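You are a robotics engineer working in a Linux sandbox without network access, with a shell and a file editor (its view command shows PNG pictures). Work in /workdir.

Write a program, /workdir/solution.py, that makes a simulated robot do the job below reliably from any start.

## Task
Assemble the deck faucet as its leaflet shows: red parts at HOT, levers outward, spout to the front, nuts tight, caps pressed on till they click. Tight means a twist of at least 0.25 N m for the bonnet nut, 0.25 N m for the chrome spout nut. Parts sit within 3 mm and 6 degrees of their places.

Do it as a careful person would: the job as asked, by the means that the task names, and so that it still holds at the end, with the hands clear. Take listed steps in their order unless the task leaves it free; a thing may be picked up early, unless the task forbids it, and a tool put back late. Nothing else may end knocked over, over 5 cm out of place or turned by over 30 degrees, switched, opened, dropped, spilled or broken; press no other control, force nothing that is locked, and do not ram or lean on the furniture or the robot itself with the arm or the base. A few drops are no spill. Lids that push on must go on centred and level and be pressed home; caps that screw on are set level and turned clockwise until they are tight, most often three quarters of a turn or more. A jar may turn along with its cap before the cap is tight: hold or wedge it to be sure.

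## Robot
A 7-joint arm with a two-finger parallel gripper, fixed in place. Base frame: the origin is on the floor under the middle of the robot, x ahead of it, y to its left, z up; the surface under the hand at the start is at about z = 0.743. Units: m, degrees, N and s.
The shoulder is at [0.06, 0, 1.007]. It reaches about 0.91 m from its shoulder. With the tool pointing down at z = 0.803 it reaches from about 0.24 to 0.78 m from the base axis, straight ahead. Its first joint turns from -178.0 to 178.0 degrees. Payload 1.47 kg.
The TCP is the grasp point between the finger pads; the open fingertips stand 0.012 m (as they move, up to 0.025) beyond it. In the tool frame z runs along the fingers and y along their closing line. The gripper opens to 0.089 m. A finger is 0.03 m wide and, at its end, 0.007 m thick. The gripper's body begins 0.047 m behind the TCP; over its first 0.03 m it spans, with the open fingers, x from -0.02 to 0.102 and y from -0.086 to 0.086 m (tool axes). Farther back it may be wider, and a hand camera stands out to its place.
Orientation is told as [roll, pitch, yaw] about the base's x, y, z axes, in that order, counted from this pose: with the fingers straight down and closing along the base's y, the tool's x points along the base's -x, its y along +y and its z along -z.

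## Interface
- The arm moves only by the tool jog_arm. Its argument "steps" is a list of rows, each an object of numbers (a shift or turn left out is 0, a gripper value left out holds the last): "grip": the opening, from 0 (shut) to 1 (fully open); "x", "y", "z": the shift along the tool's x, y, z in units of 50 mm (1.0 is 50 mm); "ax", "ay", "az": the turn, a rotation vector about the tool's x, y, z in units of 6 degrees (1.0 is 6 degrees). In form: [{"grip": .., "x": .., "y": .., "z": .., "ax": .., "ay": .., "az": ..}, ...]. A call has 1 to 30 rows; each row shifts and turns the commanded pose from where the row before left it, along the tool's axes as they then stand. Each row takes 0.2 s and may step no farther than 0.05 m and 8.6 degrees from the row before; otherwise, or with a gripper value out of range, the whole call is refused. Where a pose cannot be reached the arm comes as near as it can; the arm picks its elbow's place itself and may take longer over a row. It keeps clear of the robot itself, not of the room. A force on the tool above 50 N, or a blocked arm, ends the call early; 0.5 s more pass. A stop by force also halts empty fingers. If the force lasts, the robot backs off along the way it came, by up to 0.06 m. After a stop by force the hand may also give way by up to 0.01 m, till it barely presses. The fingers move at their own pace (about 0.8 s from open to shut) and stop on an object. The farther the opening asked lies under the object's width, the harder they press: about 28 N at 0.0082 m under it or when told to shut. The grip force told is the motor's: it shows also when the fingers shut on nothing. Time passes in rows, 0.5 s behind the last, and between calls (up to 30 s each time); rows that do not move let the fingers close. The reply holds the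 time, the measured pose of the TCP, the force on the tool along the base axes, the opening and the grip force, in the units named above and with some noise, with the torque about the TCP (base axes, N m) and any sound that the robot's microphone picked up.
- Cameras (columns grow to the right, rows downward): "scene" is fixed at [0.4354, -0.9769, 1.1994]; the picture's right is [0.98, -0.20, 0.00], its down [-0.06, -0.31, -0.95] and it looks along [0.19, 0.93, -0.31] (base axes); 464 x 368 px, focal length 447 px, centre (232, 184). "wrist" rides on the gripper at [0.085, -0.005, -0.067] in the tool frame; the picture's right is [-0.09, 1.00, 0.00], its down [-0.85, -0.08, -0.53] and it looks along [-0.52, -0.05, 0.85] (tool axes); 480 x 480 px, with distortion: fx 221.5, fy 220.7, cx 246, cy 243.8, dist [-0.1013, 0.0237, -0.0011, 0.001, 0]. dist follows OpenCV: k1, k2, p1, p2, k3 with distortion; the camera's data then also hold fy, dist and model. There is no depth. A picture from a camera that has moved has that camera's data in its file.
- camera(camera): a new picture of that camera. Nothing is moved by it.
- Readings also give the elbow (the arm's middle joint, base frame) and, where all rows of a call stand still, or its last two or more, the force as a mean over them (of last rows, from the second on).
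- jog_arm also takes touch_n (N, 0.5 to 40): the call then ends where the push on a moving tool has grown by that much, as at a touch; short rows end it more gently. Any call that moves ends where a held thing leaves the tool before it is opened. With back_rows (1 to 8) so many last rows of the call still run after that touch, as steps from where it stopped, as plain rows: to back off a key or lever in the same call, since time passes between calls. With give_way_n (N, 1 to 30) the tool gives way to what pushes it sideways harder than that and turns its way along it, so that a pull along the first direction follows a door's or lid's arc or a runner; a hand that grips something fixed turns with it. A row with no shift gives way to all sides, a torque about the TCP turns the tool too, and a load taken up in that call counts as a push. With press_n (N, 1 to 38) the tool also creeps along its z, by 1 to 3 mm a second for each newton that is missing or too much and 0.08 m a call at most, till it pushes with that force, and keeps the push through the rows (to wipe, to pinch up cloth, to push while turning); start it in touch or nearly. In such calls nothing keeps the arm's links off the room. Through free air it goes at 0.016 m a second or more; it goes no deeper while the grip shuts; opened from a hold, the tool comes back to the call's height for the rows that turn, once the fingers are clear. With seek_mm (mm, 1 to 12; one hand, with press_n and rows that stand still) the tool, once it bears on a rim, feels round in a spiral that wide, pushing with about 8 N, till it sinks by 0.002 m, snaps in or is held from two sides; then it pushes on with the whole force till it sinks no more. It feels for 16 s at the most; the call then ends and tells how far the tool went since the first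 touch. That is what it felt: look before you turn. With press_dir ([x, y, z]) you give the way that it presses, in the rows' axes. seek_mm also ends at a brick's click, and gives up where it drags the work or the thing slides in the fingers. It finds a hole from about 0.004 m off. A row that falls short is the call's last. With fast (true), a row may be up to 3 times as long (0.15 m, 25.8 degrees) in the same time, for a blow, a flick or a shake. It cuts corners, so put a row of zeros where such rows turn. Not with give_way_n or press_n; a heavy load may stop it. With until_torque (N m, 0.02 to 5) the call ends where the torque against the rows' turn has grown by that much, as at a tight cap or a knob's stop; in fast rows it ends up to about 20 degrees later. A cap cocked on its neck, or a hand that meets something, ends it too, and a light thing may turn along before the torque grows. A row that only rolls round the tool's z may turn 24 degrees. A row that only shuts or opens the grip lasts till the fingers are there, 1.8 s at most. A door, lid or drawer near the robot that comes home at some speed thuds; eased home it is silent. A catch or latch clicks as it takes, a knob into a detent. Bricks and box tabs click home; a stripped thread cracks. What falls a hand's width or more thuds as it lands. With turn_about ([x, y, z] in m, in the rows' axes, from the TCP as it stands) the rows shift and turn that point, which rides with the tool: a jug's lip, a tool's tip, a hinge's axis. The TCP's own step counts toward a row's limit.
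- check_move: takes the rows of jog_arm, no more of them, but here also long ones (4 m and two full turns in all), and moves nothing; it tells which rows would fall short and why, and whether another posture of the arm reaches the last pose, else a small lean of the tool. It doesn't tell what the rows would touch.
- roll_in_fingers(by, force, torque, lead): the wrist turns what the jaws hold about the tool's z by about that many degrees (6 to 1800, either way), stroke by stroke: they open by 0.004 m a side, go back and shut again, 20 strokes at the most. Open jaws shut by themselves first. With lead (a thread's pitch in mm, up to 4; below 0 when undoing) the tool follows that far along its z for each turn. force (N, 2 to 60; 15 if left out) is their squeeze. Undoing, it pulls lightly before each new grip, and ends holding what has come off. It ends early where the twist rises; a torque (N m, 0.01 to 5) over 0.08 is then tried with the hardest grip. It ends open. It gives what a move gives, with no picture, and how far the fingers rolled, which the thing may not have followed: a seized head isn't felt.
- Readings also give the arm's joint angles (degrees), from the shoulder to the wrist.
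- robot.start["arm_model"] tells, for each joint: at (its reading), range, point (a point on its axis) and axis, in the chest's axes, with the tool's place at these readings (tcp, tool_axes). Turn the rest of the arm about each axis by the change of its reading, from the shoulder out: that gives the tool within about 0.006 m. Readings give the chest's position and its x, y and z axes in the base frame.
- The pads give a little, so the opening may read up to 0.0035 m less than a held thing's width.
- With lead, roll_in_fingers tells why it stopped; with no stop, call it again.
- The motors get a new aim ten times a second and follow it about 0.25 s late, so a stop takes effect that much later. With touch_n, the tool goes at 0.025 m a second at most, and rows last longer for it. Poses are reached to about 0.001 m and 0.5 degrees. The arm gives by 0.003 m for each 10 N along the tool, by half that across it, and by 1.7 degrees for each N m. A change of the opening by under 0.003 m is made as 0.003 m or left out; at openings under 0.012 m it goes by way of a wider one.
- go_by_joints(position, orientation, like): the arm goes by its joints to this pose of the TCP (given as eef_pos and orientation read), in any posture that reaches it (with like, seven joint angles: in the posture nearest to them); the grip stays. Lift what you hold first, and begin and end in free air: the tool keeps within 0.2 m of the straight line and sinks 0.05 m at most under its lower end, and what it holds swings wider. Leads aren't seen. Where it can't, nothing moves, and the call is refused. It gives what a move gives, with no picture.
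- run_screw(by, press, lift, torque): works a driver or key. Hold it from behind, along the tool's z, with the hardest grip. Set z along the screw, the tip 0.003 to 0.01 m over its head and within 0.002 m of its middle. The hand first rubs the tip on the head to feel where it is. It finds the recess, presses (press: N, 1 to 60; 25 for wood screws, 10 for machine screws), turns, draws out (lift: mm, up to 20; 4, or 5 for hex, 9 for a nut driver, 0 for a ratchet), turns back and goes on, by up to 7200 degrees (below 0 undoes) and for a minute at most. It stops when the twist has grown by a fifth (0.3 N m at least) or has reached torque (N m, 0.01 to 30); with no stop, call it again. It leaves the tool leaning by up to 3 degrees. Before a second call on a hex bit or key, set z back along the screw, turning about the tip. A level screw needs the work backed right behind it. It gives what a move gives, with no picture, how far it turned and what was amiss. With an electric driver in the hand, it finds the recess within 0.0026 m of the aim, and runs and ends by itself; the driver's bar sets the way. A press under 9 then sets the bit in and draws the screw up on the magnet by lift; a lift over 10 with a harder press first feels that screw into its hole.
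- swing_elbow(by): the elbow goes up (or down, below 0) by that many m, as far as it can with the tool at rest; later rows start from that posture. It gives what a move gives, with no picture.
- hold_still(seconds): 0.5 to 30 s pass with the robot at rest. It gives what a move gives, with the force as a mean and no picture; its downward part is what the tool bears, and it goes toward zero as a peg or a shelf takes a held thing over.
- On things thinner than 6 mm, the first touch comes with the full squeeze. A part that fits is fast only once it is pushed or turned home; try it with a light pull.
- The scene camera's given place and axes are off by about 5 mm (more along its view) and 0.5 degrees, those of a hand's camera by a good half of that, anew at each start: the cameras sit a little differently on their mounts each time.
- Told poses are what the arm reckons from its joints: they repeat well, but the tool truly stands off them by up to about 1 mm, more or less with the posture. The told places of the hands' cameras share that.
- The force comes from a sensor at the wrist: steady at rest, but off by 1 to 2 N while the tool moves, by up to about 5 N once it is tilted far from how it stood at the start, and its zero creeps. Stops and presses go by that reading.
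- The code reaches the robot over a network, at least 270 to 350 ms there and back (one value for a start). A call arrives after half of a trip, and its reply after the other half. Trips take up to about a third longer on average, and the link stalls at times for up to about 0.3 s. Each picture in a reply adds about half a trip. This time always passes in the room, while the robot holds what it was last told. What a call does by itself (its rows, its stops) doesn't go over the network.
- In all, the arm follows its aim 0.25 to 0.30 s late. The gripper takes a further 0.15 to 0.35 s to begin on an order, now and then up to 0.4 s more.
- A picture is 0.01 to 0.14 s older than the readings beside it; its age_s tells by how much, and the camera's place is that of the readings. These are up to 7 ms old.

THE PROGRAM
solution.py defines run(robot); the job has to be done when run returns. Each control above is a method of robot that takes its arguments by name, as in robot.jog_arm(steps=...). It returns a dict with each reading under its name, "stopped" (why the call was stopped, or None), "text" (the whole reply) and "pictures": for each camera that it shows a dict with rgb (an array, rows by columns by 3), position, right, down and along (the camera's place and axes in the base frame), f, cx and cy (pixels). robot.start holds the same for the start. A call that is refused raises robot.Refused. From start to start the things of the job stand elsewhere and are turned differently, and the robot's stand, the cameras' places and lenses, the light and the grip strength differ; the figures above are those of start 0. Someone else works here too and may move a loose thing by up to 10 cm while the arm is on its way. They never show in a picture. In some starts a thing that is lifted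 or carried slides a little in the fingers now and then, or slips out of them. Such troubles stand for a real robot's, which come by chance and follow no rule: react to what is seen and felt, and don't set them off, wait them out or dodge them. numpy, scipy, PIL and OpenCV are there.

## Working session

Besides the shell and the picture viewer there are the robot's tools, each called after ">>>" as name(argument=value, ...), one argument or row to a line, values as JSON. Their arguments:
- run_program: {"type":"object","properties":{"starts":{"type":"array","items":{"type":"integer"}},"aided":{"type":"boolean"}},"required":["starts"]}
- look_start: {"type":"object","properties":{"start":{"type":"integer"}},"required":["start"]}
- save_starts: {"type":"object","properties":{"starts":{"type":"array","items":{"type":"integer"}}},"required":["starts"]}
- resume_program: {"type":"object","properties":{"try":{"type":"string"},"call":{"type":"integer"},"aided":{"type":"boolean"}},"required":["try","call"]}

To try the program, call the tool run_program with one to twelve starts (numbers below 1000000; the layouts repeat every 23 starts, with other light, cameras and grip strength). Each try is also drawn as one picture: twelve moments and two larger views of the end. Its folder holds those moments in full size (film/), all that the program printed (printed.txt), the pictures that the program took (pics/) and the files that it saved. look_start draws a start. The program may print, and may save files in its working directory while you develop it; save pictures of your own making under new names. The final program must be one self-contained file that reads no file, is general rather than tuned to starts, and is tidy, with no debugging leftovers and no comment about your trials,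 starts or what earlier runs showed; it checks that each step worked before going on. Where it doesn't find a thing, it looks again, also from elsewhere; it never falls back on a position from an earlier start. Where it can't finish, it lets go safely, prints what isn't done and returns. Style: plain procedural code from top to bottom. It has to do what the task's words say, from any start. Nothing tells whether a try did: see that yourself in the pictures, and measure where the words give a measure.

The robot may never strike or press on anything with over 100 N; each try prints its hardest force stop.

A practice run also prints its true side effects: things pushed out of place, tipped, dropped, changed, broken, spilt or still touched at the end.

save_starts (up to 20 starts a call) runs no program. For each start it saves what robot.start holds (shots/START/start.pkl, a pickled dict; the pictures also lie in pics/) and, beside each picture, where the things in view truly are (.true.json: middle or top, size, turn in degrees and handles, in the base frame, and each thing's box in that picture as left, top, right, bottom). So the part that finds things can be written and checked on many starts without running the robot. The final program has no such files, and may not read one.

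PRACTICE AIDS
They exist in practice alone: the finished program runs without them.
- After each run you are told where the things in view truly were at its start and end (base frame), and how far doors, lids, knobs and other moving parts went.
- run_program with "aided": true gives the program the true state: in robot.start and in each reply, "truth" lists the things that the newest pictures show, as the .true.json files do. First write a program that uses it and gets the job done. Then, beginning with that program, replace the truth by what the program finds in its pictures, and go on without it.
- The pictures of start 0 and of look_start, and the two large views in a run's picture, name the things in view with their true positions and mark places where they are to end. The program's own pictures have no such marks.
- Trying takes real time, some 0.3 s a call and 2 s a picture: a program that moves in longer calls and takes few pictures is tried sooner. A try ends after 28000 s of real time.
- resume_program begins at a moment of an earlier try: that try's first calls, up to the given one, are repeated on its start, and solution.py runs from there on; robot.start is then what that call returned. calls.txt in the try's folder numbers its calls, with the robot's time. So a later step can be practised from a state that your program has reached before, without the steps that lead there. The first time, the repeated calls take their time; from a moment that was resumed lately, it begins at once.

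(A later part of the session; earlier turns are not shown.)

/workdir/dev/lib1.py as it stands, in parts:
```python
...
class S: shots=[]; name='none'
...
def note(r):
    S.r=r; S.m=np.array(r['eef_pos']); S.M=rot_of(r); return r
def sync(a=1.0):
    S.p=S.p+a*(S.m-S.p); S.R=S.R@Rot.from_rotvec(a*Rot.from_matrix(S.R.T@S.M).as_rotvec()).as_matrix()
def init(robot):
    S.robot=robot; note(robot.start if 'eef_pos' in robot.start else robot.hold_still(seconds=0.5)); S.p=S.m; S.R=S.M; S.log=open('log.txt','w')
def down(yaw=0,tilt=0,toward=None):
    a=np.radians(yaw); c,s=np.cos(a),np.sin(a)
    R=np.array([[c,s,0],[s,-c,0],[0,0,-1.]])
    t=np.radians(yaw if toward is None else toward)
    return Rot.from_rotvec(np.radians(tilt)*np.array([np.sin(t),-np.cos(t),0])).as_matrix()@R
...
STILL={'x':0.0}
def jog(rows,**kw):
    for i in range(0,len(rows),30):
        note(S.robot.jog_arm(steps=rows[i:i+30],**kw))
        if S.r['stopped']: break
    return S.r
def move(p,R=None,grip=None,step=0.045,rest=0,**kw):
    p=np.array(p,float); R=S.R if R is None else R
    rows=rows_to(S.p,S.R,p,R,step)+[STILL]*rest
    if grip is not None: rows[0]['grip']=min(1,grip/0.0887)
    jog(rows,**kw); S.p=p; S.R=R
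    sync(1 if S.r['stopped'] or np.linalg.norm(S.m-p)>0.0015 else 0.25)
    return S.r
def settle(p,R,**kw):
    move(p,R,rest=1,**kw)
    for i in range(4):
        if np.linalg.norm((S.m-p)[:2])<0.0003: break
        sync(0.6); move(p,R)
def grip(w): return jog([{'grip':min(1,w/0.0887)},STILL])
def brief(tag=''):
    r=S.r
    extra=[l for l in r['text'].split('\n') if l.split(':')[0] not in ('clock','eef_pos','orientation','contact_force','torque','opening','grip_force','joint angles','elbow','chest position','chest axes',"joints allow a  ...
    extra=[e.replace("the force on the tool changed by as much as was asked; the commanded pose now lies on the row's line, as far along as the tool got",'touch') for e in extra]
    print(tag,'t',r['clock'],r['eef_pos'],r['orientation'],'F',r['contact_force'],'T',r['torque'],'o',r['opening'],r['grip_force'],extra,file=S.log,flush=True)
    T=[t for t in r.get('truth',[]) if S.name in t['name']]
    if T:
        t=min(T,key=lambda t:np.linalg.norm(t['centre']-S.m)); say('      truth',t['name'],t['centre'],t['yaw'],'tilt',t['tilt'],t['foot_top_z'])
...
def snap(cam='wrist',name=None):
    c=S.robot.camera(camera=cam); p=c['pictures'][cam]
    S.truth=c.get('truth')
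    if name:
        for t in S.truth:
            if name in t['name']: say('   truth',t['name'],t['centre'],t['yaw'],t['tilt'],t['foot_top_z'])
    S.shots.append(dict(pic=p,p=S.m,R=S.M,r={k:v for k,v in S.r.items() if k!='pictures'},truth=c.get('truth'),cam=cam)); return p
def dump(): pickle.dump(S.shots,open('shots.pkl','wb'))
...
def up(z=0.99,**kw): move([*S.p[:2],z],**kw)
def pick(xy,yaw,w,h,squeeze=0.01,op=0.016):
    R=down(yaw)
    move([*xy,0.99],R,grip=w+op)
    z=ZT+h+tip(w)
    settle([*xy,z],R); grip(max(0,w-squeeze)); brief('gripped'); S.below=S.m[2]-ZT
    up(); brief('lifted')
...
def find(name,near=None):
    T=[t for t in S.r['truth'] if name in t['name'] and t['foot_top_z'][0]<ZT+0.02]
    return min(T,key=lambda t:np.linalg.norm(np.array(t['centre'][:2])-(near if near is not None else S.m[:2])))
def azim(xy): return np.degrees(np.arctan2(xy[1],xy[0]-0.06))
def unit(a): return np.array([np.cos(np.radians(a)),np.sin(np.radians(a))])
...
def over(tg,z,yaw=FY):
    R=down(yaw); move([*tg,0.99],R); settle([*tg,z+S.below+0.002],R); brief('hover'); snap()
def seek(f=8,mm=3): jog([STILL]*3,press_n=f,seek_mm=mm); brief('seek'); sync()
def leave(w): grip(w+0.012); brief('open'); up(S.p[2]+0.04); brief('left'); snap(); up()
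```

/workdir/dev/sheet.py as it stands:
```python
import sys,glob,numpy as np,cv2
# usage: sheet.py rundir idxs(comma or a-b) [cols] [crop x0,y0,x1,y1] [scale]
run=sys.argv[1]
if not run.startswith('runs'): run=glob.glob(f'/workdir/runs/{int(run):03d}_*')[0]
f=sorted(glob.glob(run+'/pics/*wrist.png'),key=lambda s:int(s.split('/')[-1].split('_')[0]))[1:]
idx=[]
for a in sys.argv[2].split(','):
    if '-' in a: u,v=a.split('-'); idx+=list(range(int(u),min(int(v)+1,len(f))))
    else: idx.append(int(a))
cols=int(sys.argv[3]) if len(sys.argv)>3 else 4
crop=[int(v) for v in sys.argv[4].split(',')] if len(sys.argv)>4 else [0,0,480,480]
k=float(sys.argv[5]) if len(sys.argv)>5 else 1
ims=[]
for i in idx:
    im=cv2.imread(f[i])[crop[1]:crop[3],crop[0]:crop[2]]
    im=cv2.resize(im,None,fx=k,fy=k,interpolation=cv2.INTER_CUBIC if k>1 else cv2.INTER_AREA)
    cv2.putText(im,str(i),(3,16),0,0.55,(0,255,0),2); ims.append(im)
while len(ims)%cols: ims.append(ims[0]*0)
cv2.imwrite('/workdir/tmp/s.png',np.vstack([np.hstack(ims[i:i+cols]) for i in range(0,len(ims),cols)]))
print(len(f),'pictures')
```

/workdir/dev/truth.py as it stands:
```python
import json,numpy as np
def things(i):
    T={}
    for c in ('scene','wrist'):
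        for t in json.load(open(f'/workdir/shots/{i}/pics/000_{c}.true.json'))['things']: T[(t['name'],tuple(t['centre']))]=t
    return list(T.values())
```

```bash
cd /workdir; python3 -c "
import sys; sys.path.insert(0,'dev')
from truth import *
for i in (0,9,5):
  for t in things(i):
    if 'swing' in t['name']: print(t)
"; grep -n -A12 '^RING' runs/012_start0/log.txt | cut -c1-230; grep -n 'swing' -B1 runs/012_start0/log.txt | cut -c1-200 | head -20; awk '$2>780 && $2<830' runs/012_start0/calls.txt | tr '\n' ';'; python3 dev/sheet.py 6 0-30 6 0,0,480,300 0.55
```

```text
{'name': 'swing spout', 'centre': [0.55, -0.047, 0.778], 'size': [0.036, 0.167, 0.047], 'yaw': 5.0, 'tilt': 0, 'foot_top_z': [0.755, 0.801], 'box': [337, 231, 414, 258]}
{'name': 'swing spout', 'centre': [0.489, -0.204, 0.782], 'size': [0.035, 0.164, 0.046], 'yaw': -19.0, 'tilt': 3, 'foot_top_z': [0.756, 0.809], 'box': [255, 246, 309, 273]}
{'name': 'swing spout', 'centre': [0.521, -0.162, 0.775], 'size': [0.036, 0.168, 0.047], 'yaw': -16.0, 'tilt': 0, 'foot_top_z': [0.752, 0.799], 'box': [85, 211, 163, 246]}
109:RING 13
110-gripped t 823.0 [0.549, -0.3225, 0.7692] [0.0, 0.0, 160.1] F [-0.5, 0.7, 0.1] T [-0.1, -0.07, 0.01] o 0.0348 27.3 ['mean force: [-0.47, 0.59, 0.24]', 'stops so far: 1']
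111-      truth white bearing ring [0.549, -0.322, 0.747] -39.0 tilt 0 [0.743, 0.751]
112-lifted t 824.9 [0.5483, -0.3219, 0.9895] [-0.1, -0.1, 160.1] F [0.0, 0.8, -0.5] T [-0.1, 0.0, 0.0] o 0.0348 27.4 ['stops so far: 1']
113-      truth white bearing ring [0.548, -0.322, 0.967] -39.0 tilt 0 [0.963, 0.971]
114-hover t 832.8 [0.67, -0.0398, 0.9275] [-0.1, 0.0, -175.5] F [-0.1, 0.8, 0.2] T [-0.1, -0.01, 0.0] o 0.0348 27.7 ['stops so far: 1']
115-      truth white bearing ring [0.67, -0.04, 0.905] -14.0 tilt 0 [0.901, 0.909]
116-down t 842.0 [0.6702, -0.0397, 0.8604] [-0.1, 0.0, -175.5] F [-0.1, 0.5, 0.9] T [-0.06, -0.01, 0.01] o 0.0348 27.2 ['stops so far: 1']
117-      truth white bearing ring [0.67, -0.04, 0.838] -14.0 tilt 0 [0.834, 0.842]
118-open t 843.6 [0.6703, -0.0397, 0.8607] [-0.1, 0.0, -175.5] F [-0.2, 0.5, 0.9] T [-0.07, -0.03, 0.0] o 0.0481 0.1 ['mean force: [-0.13, 0.55, 0.82]', 'stops so far: 1']
119-      truth white bearing ring [0.67, -0.039, 0.831] -13.0 tilt 0 [0.827, 0.835]
120-left t 844.9 [0.6708, -0.0401, 0.9014] [-0.1, 0.1, -175.5] F [-0.2, 0.7, 0.2] T [-0.1, -0.03, 0.0] o 0.0481 0.0 ['stops so far: 1']
121-      truth white bearing ring [0.67, -0.039, 0.831] -13.0 tilt 0 [0.827, 0.835]
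122-gripped t 858.1 [0.5453, 0.0178, 0.7873] [0.4, -0.1, 94.8] F [-0.6, 1.1, 0.1] T [-0.11, -0.09, 0.02] o 0.0355 28.0 ['mean force: [-0.45, 1.03, 0.18]', 'stops so far: 1']
123:      truth swing spout [0.55, -0.047, 0.778] 5.0 tilt 0 [0.755, 0.801]
124-lifted t 860.1 [0.5451, 0.0174, 0.9898] [0.2, -0.2, 94.8] F [-0.2, 0.8, -1.9] T [-0.08, -0.04, 0.01] o 0.0355 28.0 ['stops so far: 1']
125:      truth swing spout [0.546, -0.012, 0.907] 4.0 tilt 76 [0.82, 0.994]
126-hover t 868.8 [0.6705, -0.0395, 0.9347] [0.1, -0.3, 9.8] F [0.8, -0.1, 7.0] T [-0.18, -0.23, -0.01] o 0.0352 27.6 ['stops so far: 1']
127:      truth swing spout [0.631, -0.036, 0.865] -84.0 tilt 66 [0.777, 0.952]
--
130-down t 876.3 [0.6699, -0.039, 0.9347] [0.5, -0.1, 4.7] F [-1.4, 2.0, 1.8] T [-0.13, -0.07, 0.01] o 0.0352 28.1 ['stops so far: 1', 'stopped in row 3: touch']
131:      truth swing spout [0.631, -0.031, 0.865] -89.0 tilt 66 [0.777, 0.952]
132-seek t 887.7 [0.6709, -0.0491, 0.9336] [-0.1, -0.4, 4.5] F [2.0, 0.1, 4.5] T [-0.1, -0.15, 0.0] o 0.0344 27.9 ['mean force: [-0.95, 1.07, 5.94]', 'the tool went since the first touch: [0.0007, -0.
133:      truth swing spout [0.628, -0.037, 0.869] -92.0 tilt 62 [0.782, 0.955]
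134-press t 890.2 [0.6708, -0.0491, 0.9336] [0.0, -0.6, 4.6] F [-2.3, 0.4, 14.0] T [-0.04, -0.02, 0.02] o 0.0344 27.4 ['mean force: [-1.41, 0.34, 11.73]', 'stops so far: 1']
135:      truth swing spout [0.628, -0.037, 0.868] -92.0 tilt 62 [0.782, 0.955]
136-open t 892.9 [0.6704, -0.0493, 0.9336] [-0.1, -0.6, 4.6] F [-0.3, 0.8, -0.2] T [-0.11, -0.05, 0.01] o 0.0481 0.0 ['mean force: [-0.24, 0.9, -0.43]', 'stops so far: 1']
137:      truth swing spout [0.623, -0.071, 0.8] -4.0 tilt 108 [0.725, 0.874]
138-left t 894.1 [0.6691, -0.0476, 0.9631] [0.1, -0.2, 4.6] F [-0.3, 1.3, 0.4] T [-0.18, -0.05, 0.0] o 0.0485 0.0 ['stops so far: 1']
139:      truth swing spout [0.623, -0.071, 0.8] -4.0 tilt 108 [0.725, 0.874]
350 782.0 s jog_arm;351 784.2 s jog_arm;352 785.2 s jog_arm;353 786.3 s jog_arm;354 788.1 s jog_arm;355 790.8 s jog_arm;356 794.9 s jog_arm;357 796.3 s jog_arm;358 796.6 s camera;359 798.7 s jog_arm;360 801.1 s jog_arm;361 803.6 s jog_arm;362 806.0 s jog_arm;363 807.5 s jog_arm;364 809.6 s jog_arm;365 810.6 s jog_arm;366 810.9 s camera;367 812.5 s jog_arm;368 814.3 s jog_arm;369 816.4 s jog_arm;370 817.5 s jog_arm;371 818.5 s jog_arm;372 819.6 s jog_arm;373 820.6 s jog_arm;374 823.0 s jog_arm;375 824.9 s jog_arm;376 827.1 s jog_arm;377 828.6 s jog_arm;378 829.6 s jog_arm;13 pictures
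```

View /workdir/tmp/s.png

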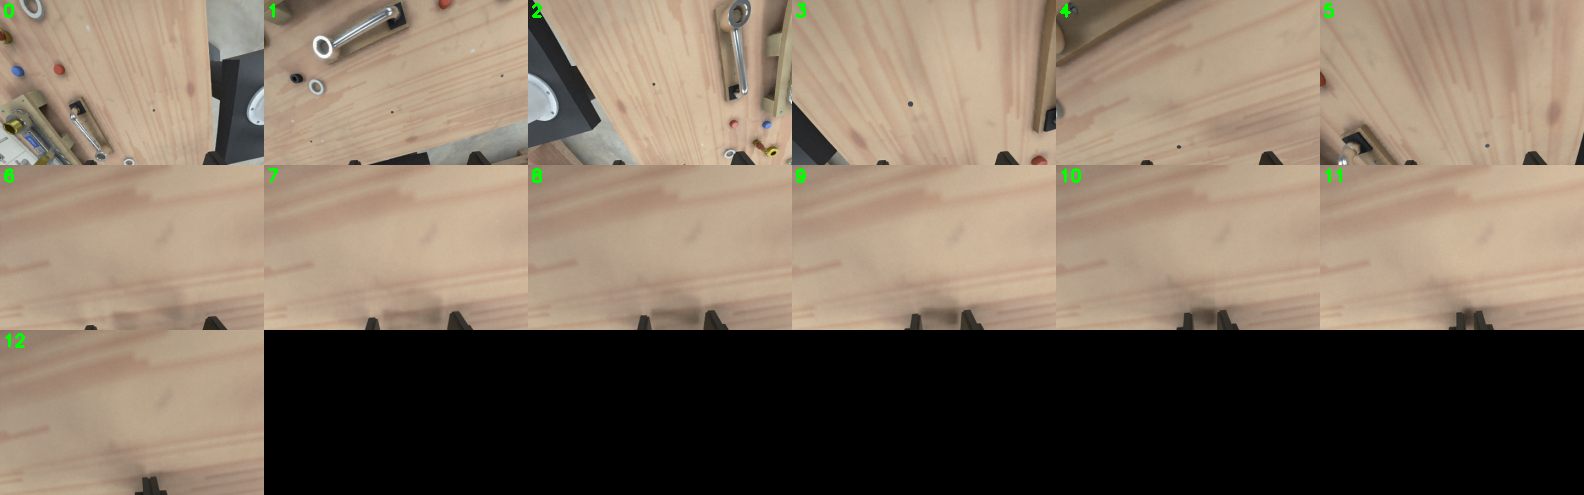

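```bash
cd /workdir; awk '$2>840 && $2<852' runs/012_start0/calls.txt | tr '\n' ';'; grep -n -A8 'def lower' runs/012_start0/solution.py; sed -n 44,108p runs/012_start0/log.txt | cut -c1-190
```

```text
383 840.1 s jog_arm;384 842.0 s jog_arm;385 843.6 s jog_arm;386 844.9 s jog_arm;387 845.1 s camera;388 846.7 s jog_arm;389 850.0 s jog_arm;98:def lower(tg,z,seekf=8):
99-    move([*tg,z+S.below-0.003],step=0.002,touch_n=3); brief('down')
100-    if S.m[2]-S.below>z+0.003: seek(seekf)
101-def run(robot):
102-    init(robot)
103-    S.name='lever'; snap()
104-    hub=np.array([0.805,-0.418])-0.0262*unit(30)
105-    stage(hub,0.0266,45,np.array([0.42,-0.40]),-12,-35)
106-    S.name='spout nut'; stage(np.array([0.839,-0.217]),0.036,28,np.array([0.42,-0.25]))
hover t 689.9 [0.6625, 0.0615, 0.9064] [0.1, -0.4, -85.3] F [-0.2, 0.8, -0.6] T [-0.13, -0.03, 0.01] o 0.0264 27.9 ['stops so far: 1']
      truth faucet lever [0.661, 0.088, 0.886] 94.0 tilt 0 [0.878, 0.895]
down t 693.0 [0.6619, 0.0604, 0.8929] [0.0, -0.4, -85.4] F [0.0, 0.1, -0.7] T [-0.13, 0.01, 0.0] o 0.0264 27.6 ['stops so far: 1', 'stopped in row 10: touch']
      truth faucet lever [0.66, 0.087, 0.872] 94.0 tilt 1 [0.864, 0.881]
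seek t 699.9 [0.6613, 0.0605, 0.8804] [1.0, -0.1, -85.8] F [0.0, 0.0, 0.5] T [-0.08, 0.02, 0.01] o 0.0264 28.6 ['mean force: [-1.12, -1.16, 6.24]', 'the tool went since the first touch: [-0.
      truth faucet lever [0.66, 0.087, 0.86] 94.0 tilt 1 [0.852, 0.869]
press t 702.3 [0.662, 0.0605, 0.8804] [0.9, -0.1, -85.8] F [-7.5, -1.6, 14.4] T [-0.06, 0.26, 0.03] o 0.0264 27.7 ['mean force: [-6.16, -1.19, 12.38]', 'stops so far: 1']
      truth faucet lever [0.66, 0.087, 0.86] 94.0 tilt 1 [0.852, 0.869]
open t 704.4 [0.6618, 0.0605, 0.8804] [0.9, -0.1, -85.8] F [-0.2, 0.7, 0.6] T [-0.09, -0.01, 0.01] o 0.0388 0.0 ['mean force: [-0.23, 0.56, 0.66]', 'stops so far: 1']
      truth faucet lever [0.66, 0.087, 0.859] 94.0 tilt 3 [0.849, 0.869]
left t 705.5 [0.6612, 0.0595, 0.9107] [0.9, -0.1, -85.8] F [0.2, 0.4, 0.0] T [-0.06, 0.04, 0.0] o 0.0388 0.2 ['stops so far: 1']
      truth faucet lever [0.66, 0.087, 0.859] 94.0 tilt 3 [0.849, 0.869]
gripped t 719.4 [0.6685, -0.3498, 0.9335] [0.2, 0.1, -165.1] F [-0.2, 1.0, 0.7] T [-0.14, -0.03, 0.01] o 0.0 20.0 ['mean force: [-0.18, 0.92, 0.67]', 'stops so far: 1']
      truth faucet lever [0.891, -0.457, 0.751] 15.0 tilt 0 [0.743, 0.759]
hover t 731.1 [0.6786, -0.1402, 1.0695] [0.1, -0.1, 94.8] F [-0.1, 1.0, -0.1] T [-0.14, -0.01, 0.01] o 0.0 20.2 ['stops so far: 1']
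      truth faucet lever [0.66, 0.087, 0.859] 94.0 tilt 3 [0.849, 0.869]
down t 735.4 [0.6781, -0.14, 1.0405] [0.0, -0.1, 94.8] F [0.0, 0.7, 0.6] T [-0.1, 0.02, 0.01] o 0.0 20.1 ['stops so far: 1']
      truth faucet lever [0.66, 0.087, 0.859] 94.0 tilt 3 [0.849, 0.869]
press t 737.9 [0.6784, -0.1401, 0.9927] [0.0, -0.1, 94.8] F [-0.4, 1.0, 0.4] T [-0.14, -0.05, 0.0] o 0.0 20.5 ['mean force: [0.23, 0.72, 0.2]', 'stops so far: 1']
      truth faucet lever [0.66, 0.087, 0.859] 94.0 tilt 3 [0.849, 0.869]
open t 739.7 [0.6784, -0.1402, 0.9927] [0.1, -0.1, 94.3] F [-0.1, 0.7, 0.7] T [-0.1, -0.01, 0.0] o 0.0388 0.1 ['mean force: [-0.09, 0.82, 0.56]', 'stops so far: 1']
      truth faucet lever [0.66, 0.087, 0.859] 94.0 tilt 3 [0.849, 0.869]
left t 741.6 [0.6784, -0.1399, 1.0306] [0.1, -0.1, 94.3] F [-0.3, 0.9, 0.2] T [-0.13, -0.04, 0.01] o 0.0388 0.0 ['stops so far: 1']
      truth faucet lever [0.66, 0.087, 0.859] 94.0 tilt 3 [0.849, 0.869]
BUTTON 9
gripped t 751.9 [0.5593, -0.2132, 0.7713] [0.1, 0.1, 179.7] F [0.1, 0.6, 0.2] T [-0.08, 0.02, 0.0] o 0.0217 28.1 ['mean force: [0.11, 0.68, -0.02]', 'stops so far: 1']
      truth red index button [0.559, -0.213, 0.749] -90.0 tilt 0 [0.743, 0.755]
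lifted t 753.7 [0.559, -0.2134, 0.99] [0.0, 0.0, 179.8] F [-0.1, 0.6, -0.3] T [-0.07, 0.0, 0.0] o 0.0217 27.6 ['stops so far: 1']
      truth red index button [0.559, -0.213, 0.968] -90.0 tilt 0 [0.961, 0.974]
hover t 761.8 [0.6616, 0.0613, 0.9074] [-0.2, -0.1, -175.3] F [0.2, 0.4, 0.2] T [-0.06, 0.03, 0.01] o 0.0217 27.7 ['stops so far: 1']
      truth red index button [0.661, 0.061, 0.885] -85.0 tilt 0 [0.879, 0.891]
down t 764.5 [0.6624, 0.0611, 0.8984] [-0.1, -0.1, -175.3] F [0.1, 0.7, 0.9] T [-0.13, -0.03, 0.0] o 0.0217 27.8 ['stops so far: 1', 'stopped in row 7: touch']
      truth red index button [0.662, 0.061, 0.876] -85.0 tilt 0 [0.87, 0.882]
press t 767.0 [0.6627, 0.0611, 0.8982] [-0.1, 0.2, -175.4] F [-2.9, -0.3, 9.8] T [-0.11, 0.06, 0.0] o 0.0217 28.0 ['mean force: [-2.84, -0.02, 8.82]', 'stops so far: 1']
      truth red index button [0.662, 0.061, 0.876] -85.0 tilt 0 [0.869, 0.882]
press t 769.4 [0.6627, 0.0611, 0.8981] [-0.1, 0.4, -175.4] F [-8.6, -0.8, 19.7] T [-0.16, 0.17, 0.0] o 0.0217 27.7 ['mean force: [-8.08, -0.79, 18.66]', 'stops so far: 1']
      truth red index button [0.662, 0.061, 0.876] -85.0 tilt 0 [0.869, 0.882]
press t 771.9 [0.6642, 0.061, 0.8934] [0.0, 0.7, -175.4] F [-10.8, -2.1, 30.4] T [-0.11, 0.27, 0.01] o 0.0217 27.9 ['mean force: [-9.8, -1.72, 26.84]', 'stops so far: 1']
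      truth red index button [0.662, 0.061, 0.876] -85.0 tilt 0 [0.869, 0.882]
pull t 773.3 [0.6642, 0.0611, 0.8935] [0.3, 0.8, -175.4] F [-9.1, -1.4, 27.5] T [-0.08, 0.23, 0.01] o 0.0217 27.8 ['mean force: [-9.03, -1.52, 26.83]', 'stops so far: 1']
      truth red index button [0.662, 0.061, 0.876] -85.0 tilt 0 [0.869, 0.882]
open t 775.8 [0.6641, 0.061, 0.8936] [0.3, 0.8, -175.4] F [-0.2, 0.8, 0.3] T [-0.12, -0.03, 0.01] o 0.034 0.0 ['mean force: [-0.13, 0.79, 0.51]', 'stops so far: 1']
      truth red index button [0.662, 0.061, 0.876] -85.0 tilt 0 [0.87, 0.882]
left t 776.9 [0.6626, 0.061, 0.9137] [0.0, -0.1, -175.4] F [-0.1, 0.4, 0.1] T [-0.06, -0.01, 0.01] o 0.034 0.1 ['stops so far: 1']
      truth red index button [0.662, 0.061, 0.876] -85.0 tilt 0 [0.87, 0.882]
gripped t 788.1 [0.6568, -0.2419, 0.7715] [-0.1, 0.1, 95.1] F [-0.5, 0.3, 0.4] T [-0.04, -0.07, 0.01] o 0.0213 28.3 ['mean force: [-0.32, 0.46, 0.35]', 'stops so far: 1']
      truth blue index button [0.657, -0.242, 0.749] -104.0 tilt 0 [0.743, 0.755]
lifted t 790.8 [0.6572, -0.242, 0.9895] [0.0, 0.1, 95.2] F [-0.5, 0.8, -0.3] T [-0.11, -0.07, 0.01] o 0.0213 28.1 ['stops so far: 1']
      truth blue index button [0.657, -0.242, 0.967] -104.0 tilt 0 [0.961, 0.973]
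hover t 796.3 [0.6786, -0.1402, 0.9072] [0.1, 0.0, -175.7] F [-0.4, 1.1, 0.3] T [-0.15, -0.06, 0.0] o 0.0213 27.7 ['stops so far: 1']
      truth blue index button [0.679, -0.14, 0.885] -14.0 tilt 0 [0.878, 0.891]
down t 798.7 [0.6789, -0.14, 0.9024] [0.1, 0.0, -175.7] F [0.2, 0.6, 0.4] T [-0.08, 0.04, 0.0] o 0.0213 27.6 ['stops so far: 1', 'stopped in row 5: touch']
      truth blue index button [0.679, -0.14, 0.88] -14.0 tilt 0 [0.874, 0.886]
press t 801.1 [0.679, -0.14, 0.9029] [0.2, 0.1, -175.7] F [-4.9, 1.6, 9.8] T [-0.04, 0.21, 0.0] o 0.0213 28.2 ['mean force: [-4.43, 1.55, 8.89]', 'stops so far: 1']
      truth blue index button [0.679, -0.14, 0.88] -14.0 tilt 0 [0.874, 0.887]
press t 803.6 [0.6787, -0.1401, 0.8968] [0.3, 0.5, -175.7] F [-9.1, 2.6, 20.2] T [-0.04, 0.16, 0.01] o 0.0213 27.9 ['mean force: [-7.18, 2.21, 16.37]', 'stops so far: 1']
      truth blue index button [0.679, -0.14, 0.875] -15.0 tilt 5 [0.867, 0.883]
press t 806.0 [0.6821, -0.1397, 0.8853] [0.4, 1.1, -175.6] F [-6.0, 3.0, 24.1] T [-0.04, 0.13, -0.02] o 0.0213 27.6 ['mean force: [-8.18, 3.24, 23.86]', 'heard: snap', 'stops so far: 1']
      truth blue index button [0.678, -0.14, 0.875] -15.0 tilt 0 [0.868, 0.881]
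pull t 807.5 [0.6821, -0.1396, 0.8853] [0.4, 1.1, -175.1] F [-3.0, 2.4, 20.9] T [-0.08, 0.08, -0.04] o 0.0213 28.3 ['mean force: [-3.17, 2.58, 20.39]', 'stops so far: 1']
      truth blue index button [0.678, -0.14, 0.875] -14.0 tilt 0 [0.868, 0.881]
open t 809.6 [0.6821, -0.1396, 0.8853] [0.4, 1.2, -175.1] F [0.1, 0.8, 0.8] T [-0.11, 0.01, 0.0] o 0.034 0.1 ['mean force: [-0.04, 0.91, 0.85]', 'stops so far: 1']
      truth blue index button [0.678, -0.14, 0.875] -14.0 tilt 0 [0.868, 0.881]
left t 810.6 [0.6789, -0.1406, 0.9082] [0.1, 0.1, -175.1] F [-0.2, 0.9, -0.3] T [-0.12, -0.02, 0.0] o 0.034 0.0 ['stops so far: 1']
      truth blue index button [0.678, -0.14, 0.875] -14.0 tilt 0 [0.868, 0.881]
```

```bash
cd /workdir; cat >> dev/lib1.py <<'EOF'
def lower(tg,z,seekf=8):
    move([*tg,z+S.below-0.003],step=0.002,touch_n=3); brief('down')
    if S.m[2]-S.below>z+0.003: seek(seekf)
def push(tg,ztop,yaw=FY,lean=0.0):
    move([*tg,ztop+0.0244+0.02],down(yaw),grip=0); grip(0); settle([*tg,ztop+0.0244+0.004],down(yaw)); move([*tg,ztop+0.0244-0.005],step=0.001,touch_n=3); brief('touch')
    d=S.R.T@np.r_[-lean*unit(azim(tg)),-1]
    for f in (10,20,30,38):
        jog([STILL]*8,press_n=f,press_dir=[float(v) for v in d/np.linalg.norm(d)]); brief('press')
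        if 'snap' in S.r['text']: break
    sync(); up(S.m[2]+0.03); brief('off'); snap(); up()
EOF
cat dev/lib1.py > solution.py; cat >> solution.py <<'EOF'

def run(robot):
    init(robot)
    S.name='button'; move([*HOT,0.99]); push(HOT,0.882,lean=0.25)
    S.name='swing'
    hub=np.array([0.54505,0.01786]); L=0.038
    pick(hub+L*unit(-85),95,0.014,0.022,0.05,op=0.02); S.below-=0.012; snap(); snap('scene')
    tg=POST+L*unit(FY+180)
    over(tg,0.899,FY); snap('scene')
    lower(tg,0.835); snap(); leave(0.020); snap('scene')
    S.name='ring'
    pick([0.488,0.096],40,0.036,0.002,0.05); over(POST,0.899); lower(POST,0.867); leave(0.036)
    S.name='spout nut'; snap('scene')
    pick(find('spout nut')['centre'][:2],-20,0.036,0.002,0.05); over(POST,0.899,FY+60); move([*POST,0.87+S.below],step=0.002,touch_n=3); brief('down')
    for i in range(4):
        note(robot.roll_in_fingers(by=1800,force=15,torque=0.4,lead=1.5)); brief('roll'); sync()
        if S.r['stopped']: break
    leave(0.036)
    dump()
EOF
```

```text
(no output)
```

>>> resume_program(
  try="012_start0",
  call=388,
  aided=true,
)

```text
start 0: the program ran to its end; ended at 1138 s after 74 calls; force stops 0; side effects: none; picture: runs/014_start0/film.png
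truly, at the start (base frame, m): rubber valve seat middle [0.52, 0.131, 0.751], turned -129.0 degrees; red valve cartridge middle [0.633, -0.301, 0.769], turned -86.0 degrees; chrome valve cover middle [0.72, 0.17, 0.759], turned -69.0 degrees; faucet lever middle [0.672, 0.382, 0.751], turned 19.0 degrees; white bearing ring middle [0.488, 0.096, 0.747], turned -87.0 degrees; rubber valve seat middle [0.661, 0.277, 0.751], turned -112.0 degrees; blue valve cartridge middle [0.601, 0.222, 0.769], turned -102.0 degrees; chrome valve cover middle [0.877, -0.268, 0.759], turned -99.0 degrees; faucet lever middle [0.805, -0.418, 0.751], turned 30.0 degrees; white bearing ring middle [0.549, -0.323, 0.747], turned -39.0 degrees; swing spout middle [0.55, -0.047, 0.778], turned 5.0 degrees; bonnet nut middle [0.615, 0.168, 0.75], turned -56.0 degrees; red index button middle [0.559, -0.214, 0.749], turned -90.0 degrees; bonnet nut middle [0.693, -0.356, 0.75], turned -75.0 degrees; blue index button middle [0.657, -0.242, 0.749], turned -104.0 degrees; chrome spout nut middle [0.839, -0.217, 0.749], turned -55.0 degrees
truly, at the end (base frame, m): chrome valve cover middle [0.663, 0.061, 0.835], turned -131.0 degrees; faucet lever middle [0.66, 0.087, 0.86], turned 94.0 degrees; white bearing ring middle [0.671, -0.04, 0.872], turned -126.0 degrees; blue valve cartridge middle [0.678, -0.14, 0.849], turned -85.0 degrees; chrome valve cover middle [0.679, -0.14, 0.835], turned -100.0 degrees; faucet lever middle [0.891, -0.457, 0.751], turned 15.0 degrees; white bearing ring middle [0.67, -0.04, 0.831], turned -14.0 degrees; swing spout middle [0.605, -0.043, 0.858], turned -87.0 degrees; red index button middle [0.662, 0.061, 0.875], turned -85.0 degrees; blue index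 button middle [0.678, -0.14, 0.875], turned -14.0 degrees; chrome spout nut middle [0.67, -0.04, 0.882], turned -21.0 degrees; black dome cap middle [0.696, 0.298, 0.751], turned -88.0 degrees; faucet leaflet middle [0.889, 0.054, 0.88], turned -82.0 degrees
```

```bash
cd /workdir; cat runs/014*/log.txt | sed "s/'stops so far: 1'//" | cut -c1-330
```

```text
touch t 858.9 [0.6621, 0.0606, 0.9069] [0.0, 0.1, -175.4] F [-0.5, 0.8, 1.2] T [-0.11, -0.05, 0.01] o 0.0 21.7 [, 'stopped in row 6: touch']
      truth blue index button [0.678, -0.14, 0.875] -14.0 tilt 0 [0.868, 0.881]
press t 861.3 [0.662, 0.0606, 0.9067] [0.1, 0.6, -175.5] F [-2.3, 0.2, 10.8] T [-0.18, 0.02, 0.0] o 0.0 21.8 ['mean force: [-1.96, 0.23, 8.85]', ]
      truth blue index button [0.678, -0.14, 0.875] -14.0 tilt 0 [0.868, 0.881]
press t 863.8 [0.6617, 0.0607, 0.9064] [0.3, 1.1, -175.5] F [-3.1, 0.5, 21.7] T [-0.18, 0.06, 0.0] o 0.0 21.5 ['mean force: [-2.59, 0.52, 19.46]', ]
      truth blue index button [0.678, -0.14, 0.875] -14.0 tilt 0 [0.868, 0.881]
press t 866.2 [0.6611, 0.0605, 0.9053] [0.3, 1.7, -175.5] F [-5.3, 0.5, 32.6] T [-0.2, 0.21, 0.01] o 0.0 22.2 ['mean force: [-4.58, 0.56, 29.49]', 'heard: snap', ]
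      truth blue index button [0.678, -0.14, 0.875] -14.0 tilt 0 [0.868, 0.881]
off t 867.3 [0.656, 0.0605, 0.9088] [0.4, 0.1, -175.5] F [-0.3, 1.0, -0.2] T [-0.14, -0.03, 0.01] o 0.0 20.7 []
      truth blue index button [0.678, -0.14, 0.875] -14.0 tilt 0 [0.868, 0.881]
gripped t 880.4 [0.5487, -0.02, 0.7899] [0.0, -0.3, -85.0] F [-0.8, 1.3, 0.2] T [-0.31, -0.07, -0.06] o 0.0156 28.0 ['mean force: [-0.47, 1.09, 0.13]', ]
      truth swing spout [0.551, -0.047, 0.778] 5.0 tilt 0 [0.755, 0.801]
lifted t 882.4 [0.5491, -0.02, 0.9894] [-0.1, -0.3, -84.9] F [-0.3, 0.6, -2.0] T [-0.08, -0.05, 0.01] o 0.0156 27.7 []
      truth swing spout [0.552, -0.047, 0.978] 5.0 tilt 0 [0.954, 1.001]
hover t 892.2 [0.6328, -0.0424, 0.9364] [0.1, 0.0, -175.3] F [-0.3, 0.7, -2.3] T [-0.1, -0.05, 0.01] o 0.0156 28.4 []
      truth swing spout [0.606, -0.045, 0.925] -85.0 tilt 0 [0.901, 0.948]
down t 897.3 [0.6329, -0.0422, 0.9085] [-0.4, 0.1, -175.3] F [-0.1, 1.0, -1.6] T [-0.13, -0.02, 0.0] o 0.0156 27.9 [, 'stopped in row 16: touch']
      truth swing spout [0.606, -0.044, 0.897] -85.0 tilt 0 [0.873, 0.92]
seek t 902.2 [0.6318, -0.0425, 0.8692] [-0.3, 0.6, -175.4] F [-0.8, 0.3, -0.5] T [-0.07, -0.13, -0.01] o 0.0156 28.5 ['mean force: [-1.34, 0.6, 1.08]', 'the tool went since the first touch: [-0.0012, -0.0002, -0.0393]', , 'stopped in row 3: it sank and bears again, or is held from two sides; the commanded pose is now the measure
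      truth swing spout [0.605, -0.045, 0.857] -85.0 tilt 1 [0.832, 0.882]
open t 904.5 [0.6319, -0.0424, 0.8692] [-0.4, 0.6, -175.4] F [-0.7, 0.6, 0.7] T [-0.09, -0.1, 0.01] o 0.0319 0.0 ['mean force: [-0.84, 0.63, 0.28]', ]
      truth swing spout [0.605, -0.044, 0.857] -85.0 tilt 2 [0.831, 0.882]
left t 905.5 [0.6315, -0.0426, 0.9092] [-0.3, 0.6, -175.4] F [-0.2, 0.8, -0.1] T [-0.11, -0.02, 0.0] o 0.0319 0.1 []
      truth swing spout [0.605, -0.044, 0.857] -85.0 tilt 2 [0.831, 0.882]
gripped t 913.2 [0.4878, 0.0961, 0.7696] [0.0, 0.2, -140.1] F [-0.3, 1.0, 0.5] T [-0.13, -0.04, 0.01] o 0.0352 27.5 ['mean force: [-0.34, 0.94, 0.43]', ]
      truth white bearing ring [0.488, 0.096, 0.747] -87.0 tilt 0 [0.743, 0.751]
lifted t 915.1 [0.4874, 0.0961, 0.9899] [0.0, 0.2, -140.1] F [-0.3, 1.0, -0.5] T [-0.13, -0.05, 0.0] o 0.0352 28.2 []
      truth white bearing ring [0.488, 0.096, 0.967] -87.0 tilt 0 [0.963, 0.971]
hover t 918.6 [0.67, -0.0396, 0.9273] [-0.1, 0.1, -175.3] F [-0.2, 0.6, -0.2] T [-0.07, -0.04, 0.01] o 0.0352 28.2 []
      truth white bearing ring [0.67, -0.039, 0.904] -123.0 tilt 0 [0.9, 0.908]
down t 923.8 [0.6703, -0.0396, 0.8963] [-0.1, 0.1, -175.3] F [-0.2, 0.5, 0.4] T [-0.06, -0.02, 0.01] o 0.0352 27.8 [, 'stopped in row 19: touch']
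      truth white bearing ring [0.671, -0.04, 0.873] -123.0 tilt 0 [0.869, 0.877]
open t 925.6 [0.6704, -0.0396, 0.8963] [-0.1, 0.1, -175.3] F [-0.3, 0.5, 0.1] T [-0.06, -0.04, 0.01] o 0.0485 0.0 ['mean force: [-0.22, 0.52, 0.22]', ]
      truth white bearing ring [0.671, -0.039, 0.873] -123.0 tilt 2 [0.868, 0.877]
left t 926.7 [0.6695, -0.0388, 0.9355] [-0.1, 0.1, -175.3] F [-0.5, 1.0, -0.5] T [-0.13, -0.06, 0.01] o 0.0485 0.1 []
      truth white bearing ring [0.671, -0.039, 0.873] -123.0 tilt 2 [0.868, 0.877]
gripped t 936.4 [0.4198, -0.2493, 0.7699] [0.1, 0.1, 160.0] F [-0.3, 0.7, 0.4] T [-0.11, -0.06, 0.01] o 0.0355 27.5 ['mean force: [-0.39, 0.79, 0.22]', ]
      truth chrome spout nut [0.42, -0.249, 0.749] -75.0 tilt 0 [0.743, 0.755]
lifted t 938.4 [0.4199, -0.2486, 0.9901] [0.1, 0.1, 160.0] F [0.0, 0.8, -0.5] T [-0.11, -0.01, 0.0] o 0.0355 27.6 []
      truth chrome spout nut [0.42, -0.249, 0.969] -75.0 tilt 0 [0.963, 0.975]
hover t 947.2 [0.6709, -0.0395, 0.9273] [-0.1, 0.3, -115.6] F [-0.4, 0.4, -0.4] T [-0.05, -0.06, 0.01] o 0.0355 27.8 []
      truth chrome spout nut [0.671, -0.039, 0.906] 9.0 tilt 0 [0.9, 0.912]
down t 950.1 [0.6699, -0.0399, 0.914] [-0.1, 0.3, -115.6] F [-0.7, 1.1, 0.3] T [-0.14, -0.04, 0.01] o 0.0355 28.4 [, 'stopped in row 9: touch']
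      truth chrome spout nut [0.67, -0.04, 0.893] 8.0 tilt 0 [0.887, 0.899]
roll t 1018.3 [0.6702, -0.0394, 0.9093] [-0.4, -0.8, 4.5] F [-0.2, 1.4, -0.2] T [-0.19, -0.04, 0.0] o 0.0536 0.0 ['mean force: [-0.18, 1.41, -0.25]', , 'fingers rolled: 1140.0', 'strokes: 7']
      truth chrome spout nut [0.67, -0.04, 0.888] -51.0 tilt 0 [0.882, 0.894]
roll t 1082.7 [0.67, -0.0393, 0.9047] [-0.7, -0.3, 4.1] F [-0.8, 0.8, -0.1] T [-0.11, -0.12, 0.01] o 0.0536 0.0 ['mean force: [-0.92, 1.11, -0.05]', , 'fingers rolled: 900.0', 'strokes: 6']
      truth chrome spout nut [0.67, -0.04, 0.884] 132.0 tilt 0 [0.878, 0.89]
roll t 1131.9 [0.67, -0.0388, 0.9022] [-0.2, 0.2, 83.0] F [-0.8, 1.0, -0.1] T [-0.13, -0.13, 0.01] o 0.0532 0.0 ['mean force: [-0.53, 1.01, 0.0]', , 'fingers rolled: 489.0', 'strokes: 5', 'stopped: the twist at the wrist rose to the torque asked for']
      truth chrome spout nut [0.67, -0.04, 0.882] -21.0 tilt 0 [0.876, 0.888]
open t 1133.3 [0.67, -0.0388, 0.9022] [-0.2, 0.2, 83.0] F [-0.5, 0.8, 0.1] T [-0.1, -0.09, 0.01] o 0.0481 0.1 ['mean force: [-0.65, 0.91, -0.05]', ]
      truth chrome spout nut [0.67, -0.04, 0.882] -21.0 tilt 0 [0.876, 0.888]
left t 1135.2 [0.6698, -0.0382, 0.9414] [-0.2, 0.2, 83.0] F [-0.3, 0.9, -0.3] T [-0.12, -0.06, 0.01] o 0.0481 0.0 []
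      truth chrome spout nut [0.67, -0.04, 0.882] -21.0 tilt 0 [0.876, 0.888]
```

```bash
cd /workdir; tail -2 runs/014*/calls.txt; python3 - <<'EOF'
import re
s=open('dev/lib1.py').read()
s=s.replace("    sync(); up(S.m[2]+0.03); brief('off')","    jog([STILL]*8,press_n=1,press_dir=[float(v) for v in d/np.linalg.norm(d)]); brief('ease'); sync(); up(S.m[2]+0.03); brief('off')")
open('dev/lib1.py','w').write(s)
EOF
cat dev/lib1.py > solution.py; cat >> solution.py <<'EOF'

def run(robot):
    init(robot)
    S.name='dome'
    pick([0.696,0.298],25,0.027,0.002,0.05); over(POST,0.899); move([*POST,0.88+S.below],step=0.002,touch_n=3); brief('down'); snap()
    leave(0.027); push(POST,0.908,lean=0.35); snap('scene')
    for y in (-90,0,90):
        move([*(POST-0.06*unit(y)),1.0],down(y)); snap()
    dump()
EOF
```

```text
461 1135.5 s camera
462 1137.7 s jog_arm
```

>>> resume_program(
  try="014_start0",
  call=462,
  aided=true,
)

```text
start 0: the program ran to its end; ended at 1194 s after 35 calls; force stops 0; side effects: none; picture: runs/015_start0/film.png
truly, at the start (base frame, m): rubber valve seat middle [0.52, 0.131, 0.751], turned -129.0 degrees; red valve cartridge middle [0.633, -0.301, 0.769], turned -86.0 degrees; chrome valve cover middle [0.72, 0.17, 0.759], turned -69.0 degrees; faucet lever middle [0.672, 0.382, 0.751], turned 19.0 degrees; white bearing ring middle [0.488, 0.096, 0.747], turned -87.0 degrees; rubber valve seat middle [0.661, 0.277, 0.751], turned -112.0 degrees; blue valve cartridge middle [0.601, 0.222, 0.769], turned -102.0 degrees; chrome valve cover middle [0.877, -0.268, 0.759], turned -99.0 degrees; faucet lever middle [0.805, -0.418, 0.751], turned 30.0 degrees; white bearing ring middle [0.549, -0.323,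 0.747], turned -39.0 degrees; swing spout middle [0.55, -0.047, 0.778], turned 5.0 degrees; bonnet nut middle [0.615, 0.168, 0.75], turned -56.0 degrees; red index button middle [0.559, -0.214, 0.749], turned -90.0 degrees; bonnet nut middle [0.693, -0.356, 0.75], turned -75.0 degrees; blue index button middle [0.657, -0.242, 0.749], turned -104.0 degrees; chrome spout nut middle [0.839, -0.217, 0.749], turned -55.0 degrees
truly, at the end (base frame, m): chrome valve cover middle [0.663, 0.061, 0.835], turned -131.0 degrees; faucet lever middle [0.66, 0.087, 0.86], turned 94.0 degrees; white bearing ring middle [0.671, -0.04, 0.872], turned -126.0 degrees; blue valve cartridge middle [0.678, -0.14, 0.849], turned -85.0 degrees; chrome valve cover middle [0.679, -0.14, 0.835], turned -100.0 degrees; faucet lever middle [0.891, -0.457, 0.751], turned 15.0 degrees; white bearing ring middle [0.67, -0.04, 0.831], turned -14.0 degrees; swing spout middle [0.605, -0.043, 0.858], turned -87.0 degrees; red index button middle [0.662, 0.061, 0.875], turned -85.0 degrees; blue index button middle [0.678, -0.14, 0.875], turned -14.0 degrees; chrome spout nut middle [0.67, -0.04, 0.882], turned -21.0 degrees; black dome cap middle [0.67, -0.04, 0.897], turned -108.0 degrees; faucet leaflet middle [0.889, 0.054, 0.88], turned -82.0 degrees
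```

```bash
cd /workdir; cat runs/015*/log.txt | sed "s/'stops so far: 1'//" | cut -c1-330; python3 dev/sheet.py 15 0-20 4 0,0,480,400 0.9
```

```text
gripped t 1145.9 [0.6958, 0.2978, 0.7701] [0.2, 0.1, -155.0] F [-0.4, 0.9, -0.2] T [-0.12, -0.08, 0.01] o 0.0264 28.6 ['mean force: [-0.37, 0.99, -0.24]', ]
lifted t 1147.8 [0.6942, 0.2978, 0.9356] [0.2, 0.1, -155.0] F [0.0, 0.9, -0.6] T [-0.12, -0.01, 0.01] o 0.0264 27.6 ['out of reach, approached as far as the arm can: row 4 (row 4: the arm is stretched; short by 0.011 m and 0.0 degrees)', ]
hover t 1156.3 [0.6698, -0.0391, 0.928] [0.0, -0.2, -175.3] F [0.0, 0.8, -0.4] T [-0.11, -0.01, 0.01] o 0.0264 27.5 []
down t 1159.1 [0.6698, -0.0394, 0.9173] [0.0, -0.2, -175.3] F [-0.3, 0.9, 0.0] T [-0.14, -0.05, 0.01] o 0.0264 28.3 [, 'stopped in row 7: touch']
      truth black dome cap [0.67, -0.039, 0.898] -108.0 tilt 0 [0.89, 0.906]
open t 1161.4 [0.6698, -0.0394, 0.9174] [0.0, -0.2, -175.3] F [0.0, 0.7, -0.3] T [-0.1, -0.01, 0.01] o 0.0388 0.0 ['mean force: [-0.15, 0.76, -0.33]', ]
      truth black dome cap [0.67, -0.039, 0.898] -108.0 tilt 0 [0.89, 0.906]
left t 1162.5 [0.6696, -0.0393, 0.9567] [0.0, -0.2, -175.3] F [-0.7, 0.7, -0.5] T [-0.08, -0.11, 0.01] o 0.0384 0.1 []
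      truth black dome cap [0.67, -0.039, 0.898] -108.0 tilt 0 [0.89, 0.906]
touch t 1171.8 [0.6704, -0.0396, 0.9308] [-0.1, 0.0, -175.5] F [-1.0, 0.8, 0.2] T [-0.1, -0.13, 0.01] o 0.0 22.1 [, 'stopped in row 9: touch']
      truth black dome cap [0.67, -0.039, 0.898] -108.0 tilt 0 [0.89, 0.906]
press t 1174.3 [0.6693, -0.0396, 0.9303] [0.0, 0.9, -175.5] F [0.8, 0.3, 10.3] T [-0.12, -0.1, 0.01] o 0.0 22.4 ['mean force: [0.55, 0.49, 8.46]', ]
      truth black dome cap [0.67, -0.039, 0.898] -108.0 tilt 0 [0.89, 0.906]
press t 1176.8 [0.6696, -0.0398, 0.9293] [0.1, 1.7, -175.5] F [2.2, 0.0, 20.0] T [-0.14, -0.14, 0.01] o 0.0 21.8 ['mean force: [1.87, 0.17, 17.64]', 'heard: snap', ]
      truth black dome cap [0.67, -0.04, 0.897] -108.0 tilt 0 [0.889, 0.905]
ease t 1179.2 [0.6694, -0.0397, 0.9295] [-0.1, 0.0, -175.5] F [0.0, 0.8, 0.5] T [-0.13, -0.03, 0.01] o 0.0 22.1 ['mean force: [1.6, 0.55, 5.19]', ]
      truth black dome cap [0.67, -0.04, 0.897] -108.0 tilt 0 [0.889, 0.905]
off t 1180.2 [0.6693, -0.0392, 0.959] [-0.1, 0.0, -175.5] F [-0.2, 1.0, -0.3] T [-0.14, -0.05, 0.01] o 0.0 22.8 []
      truth black dome cap [0.67, -0.04, 0.897] -108.0 tilt 0 [0.889, 0.905]
6 pictures
```

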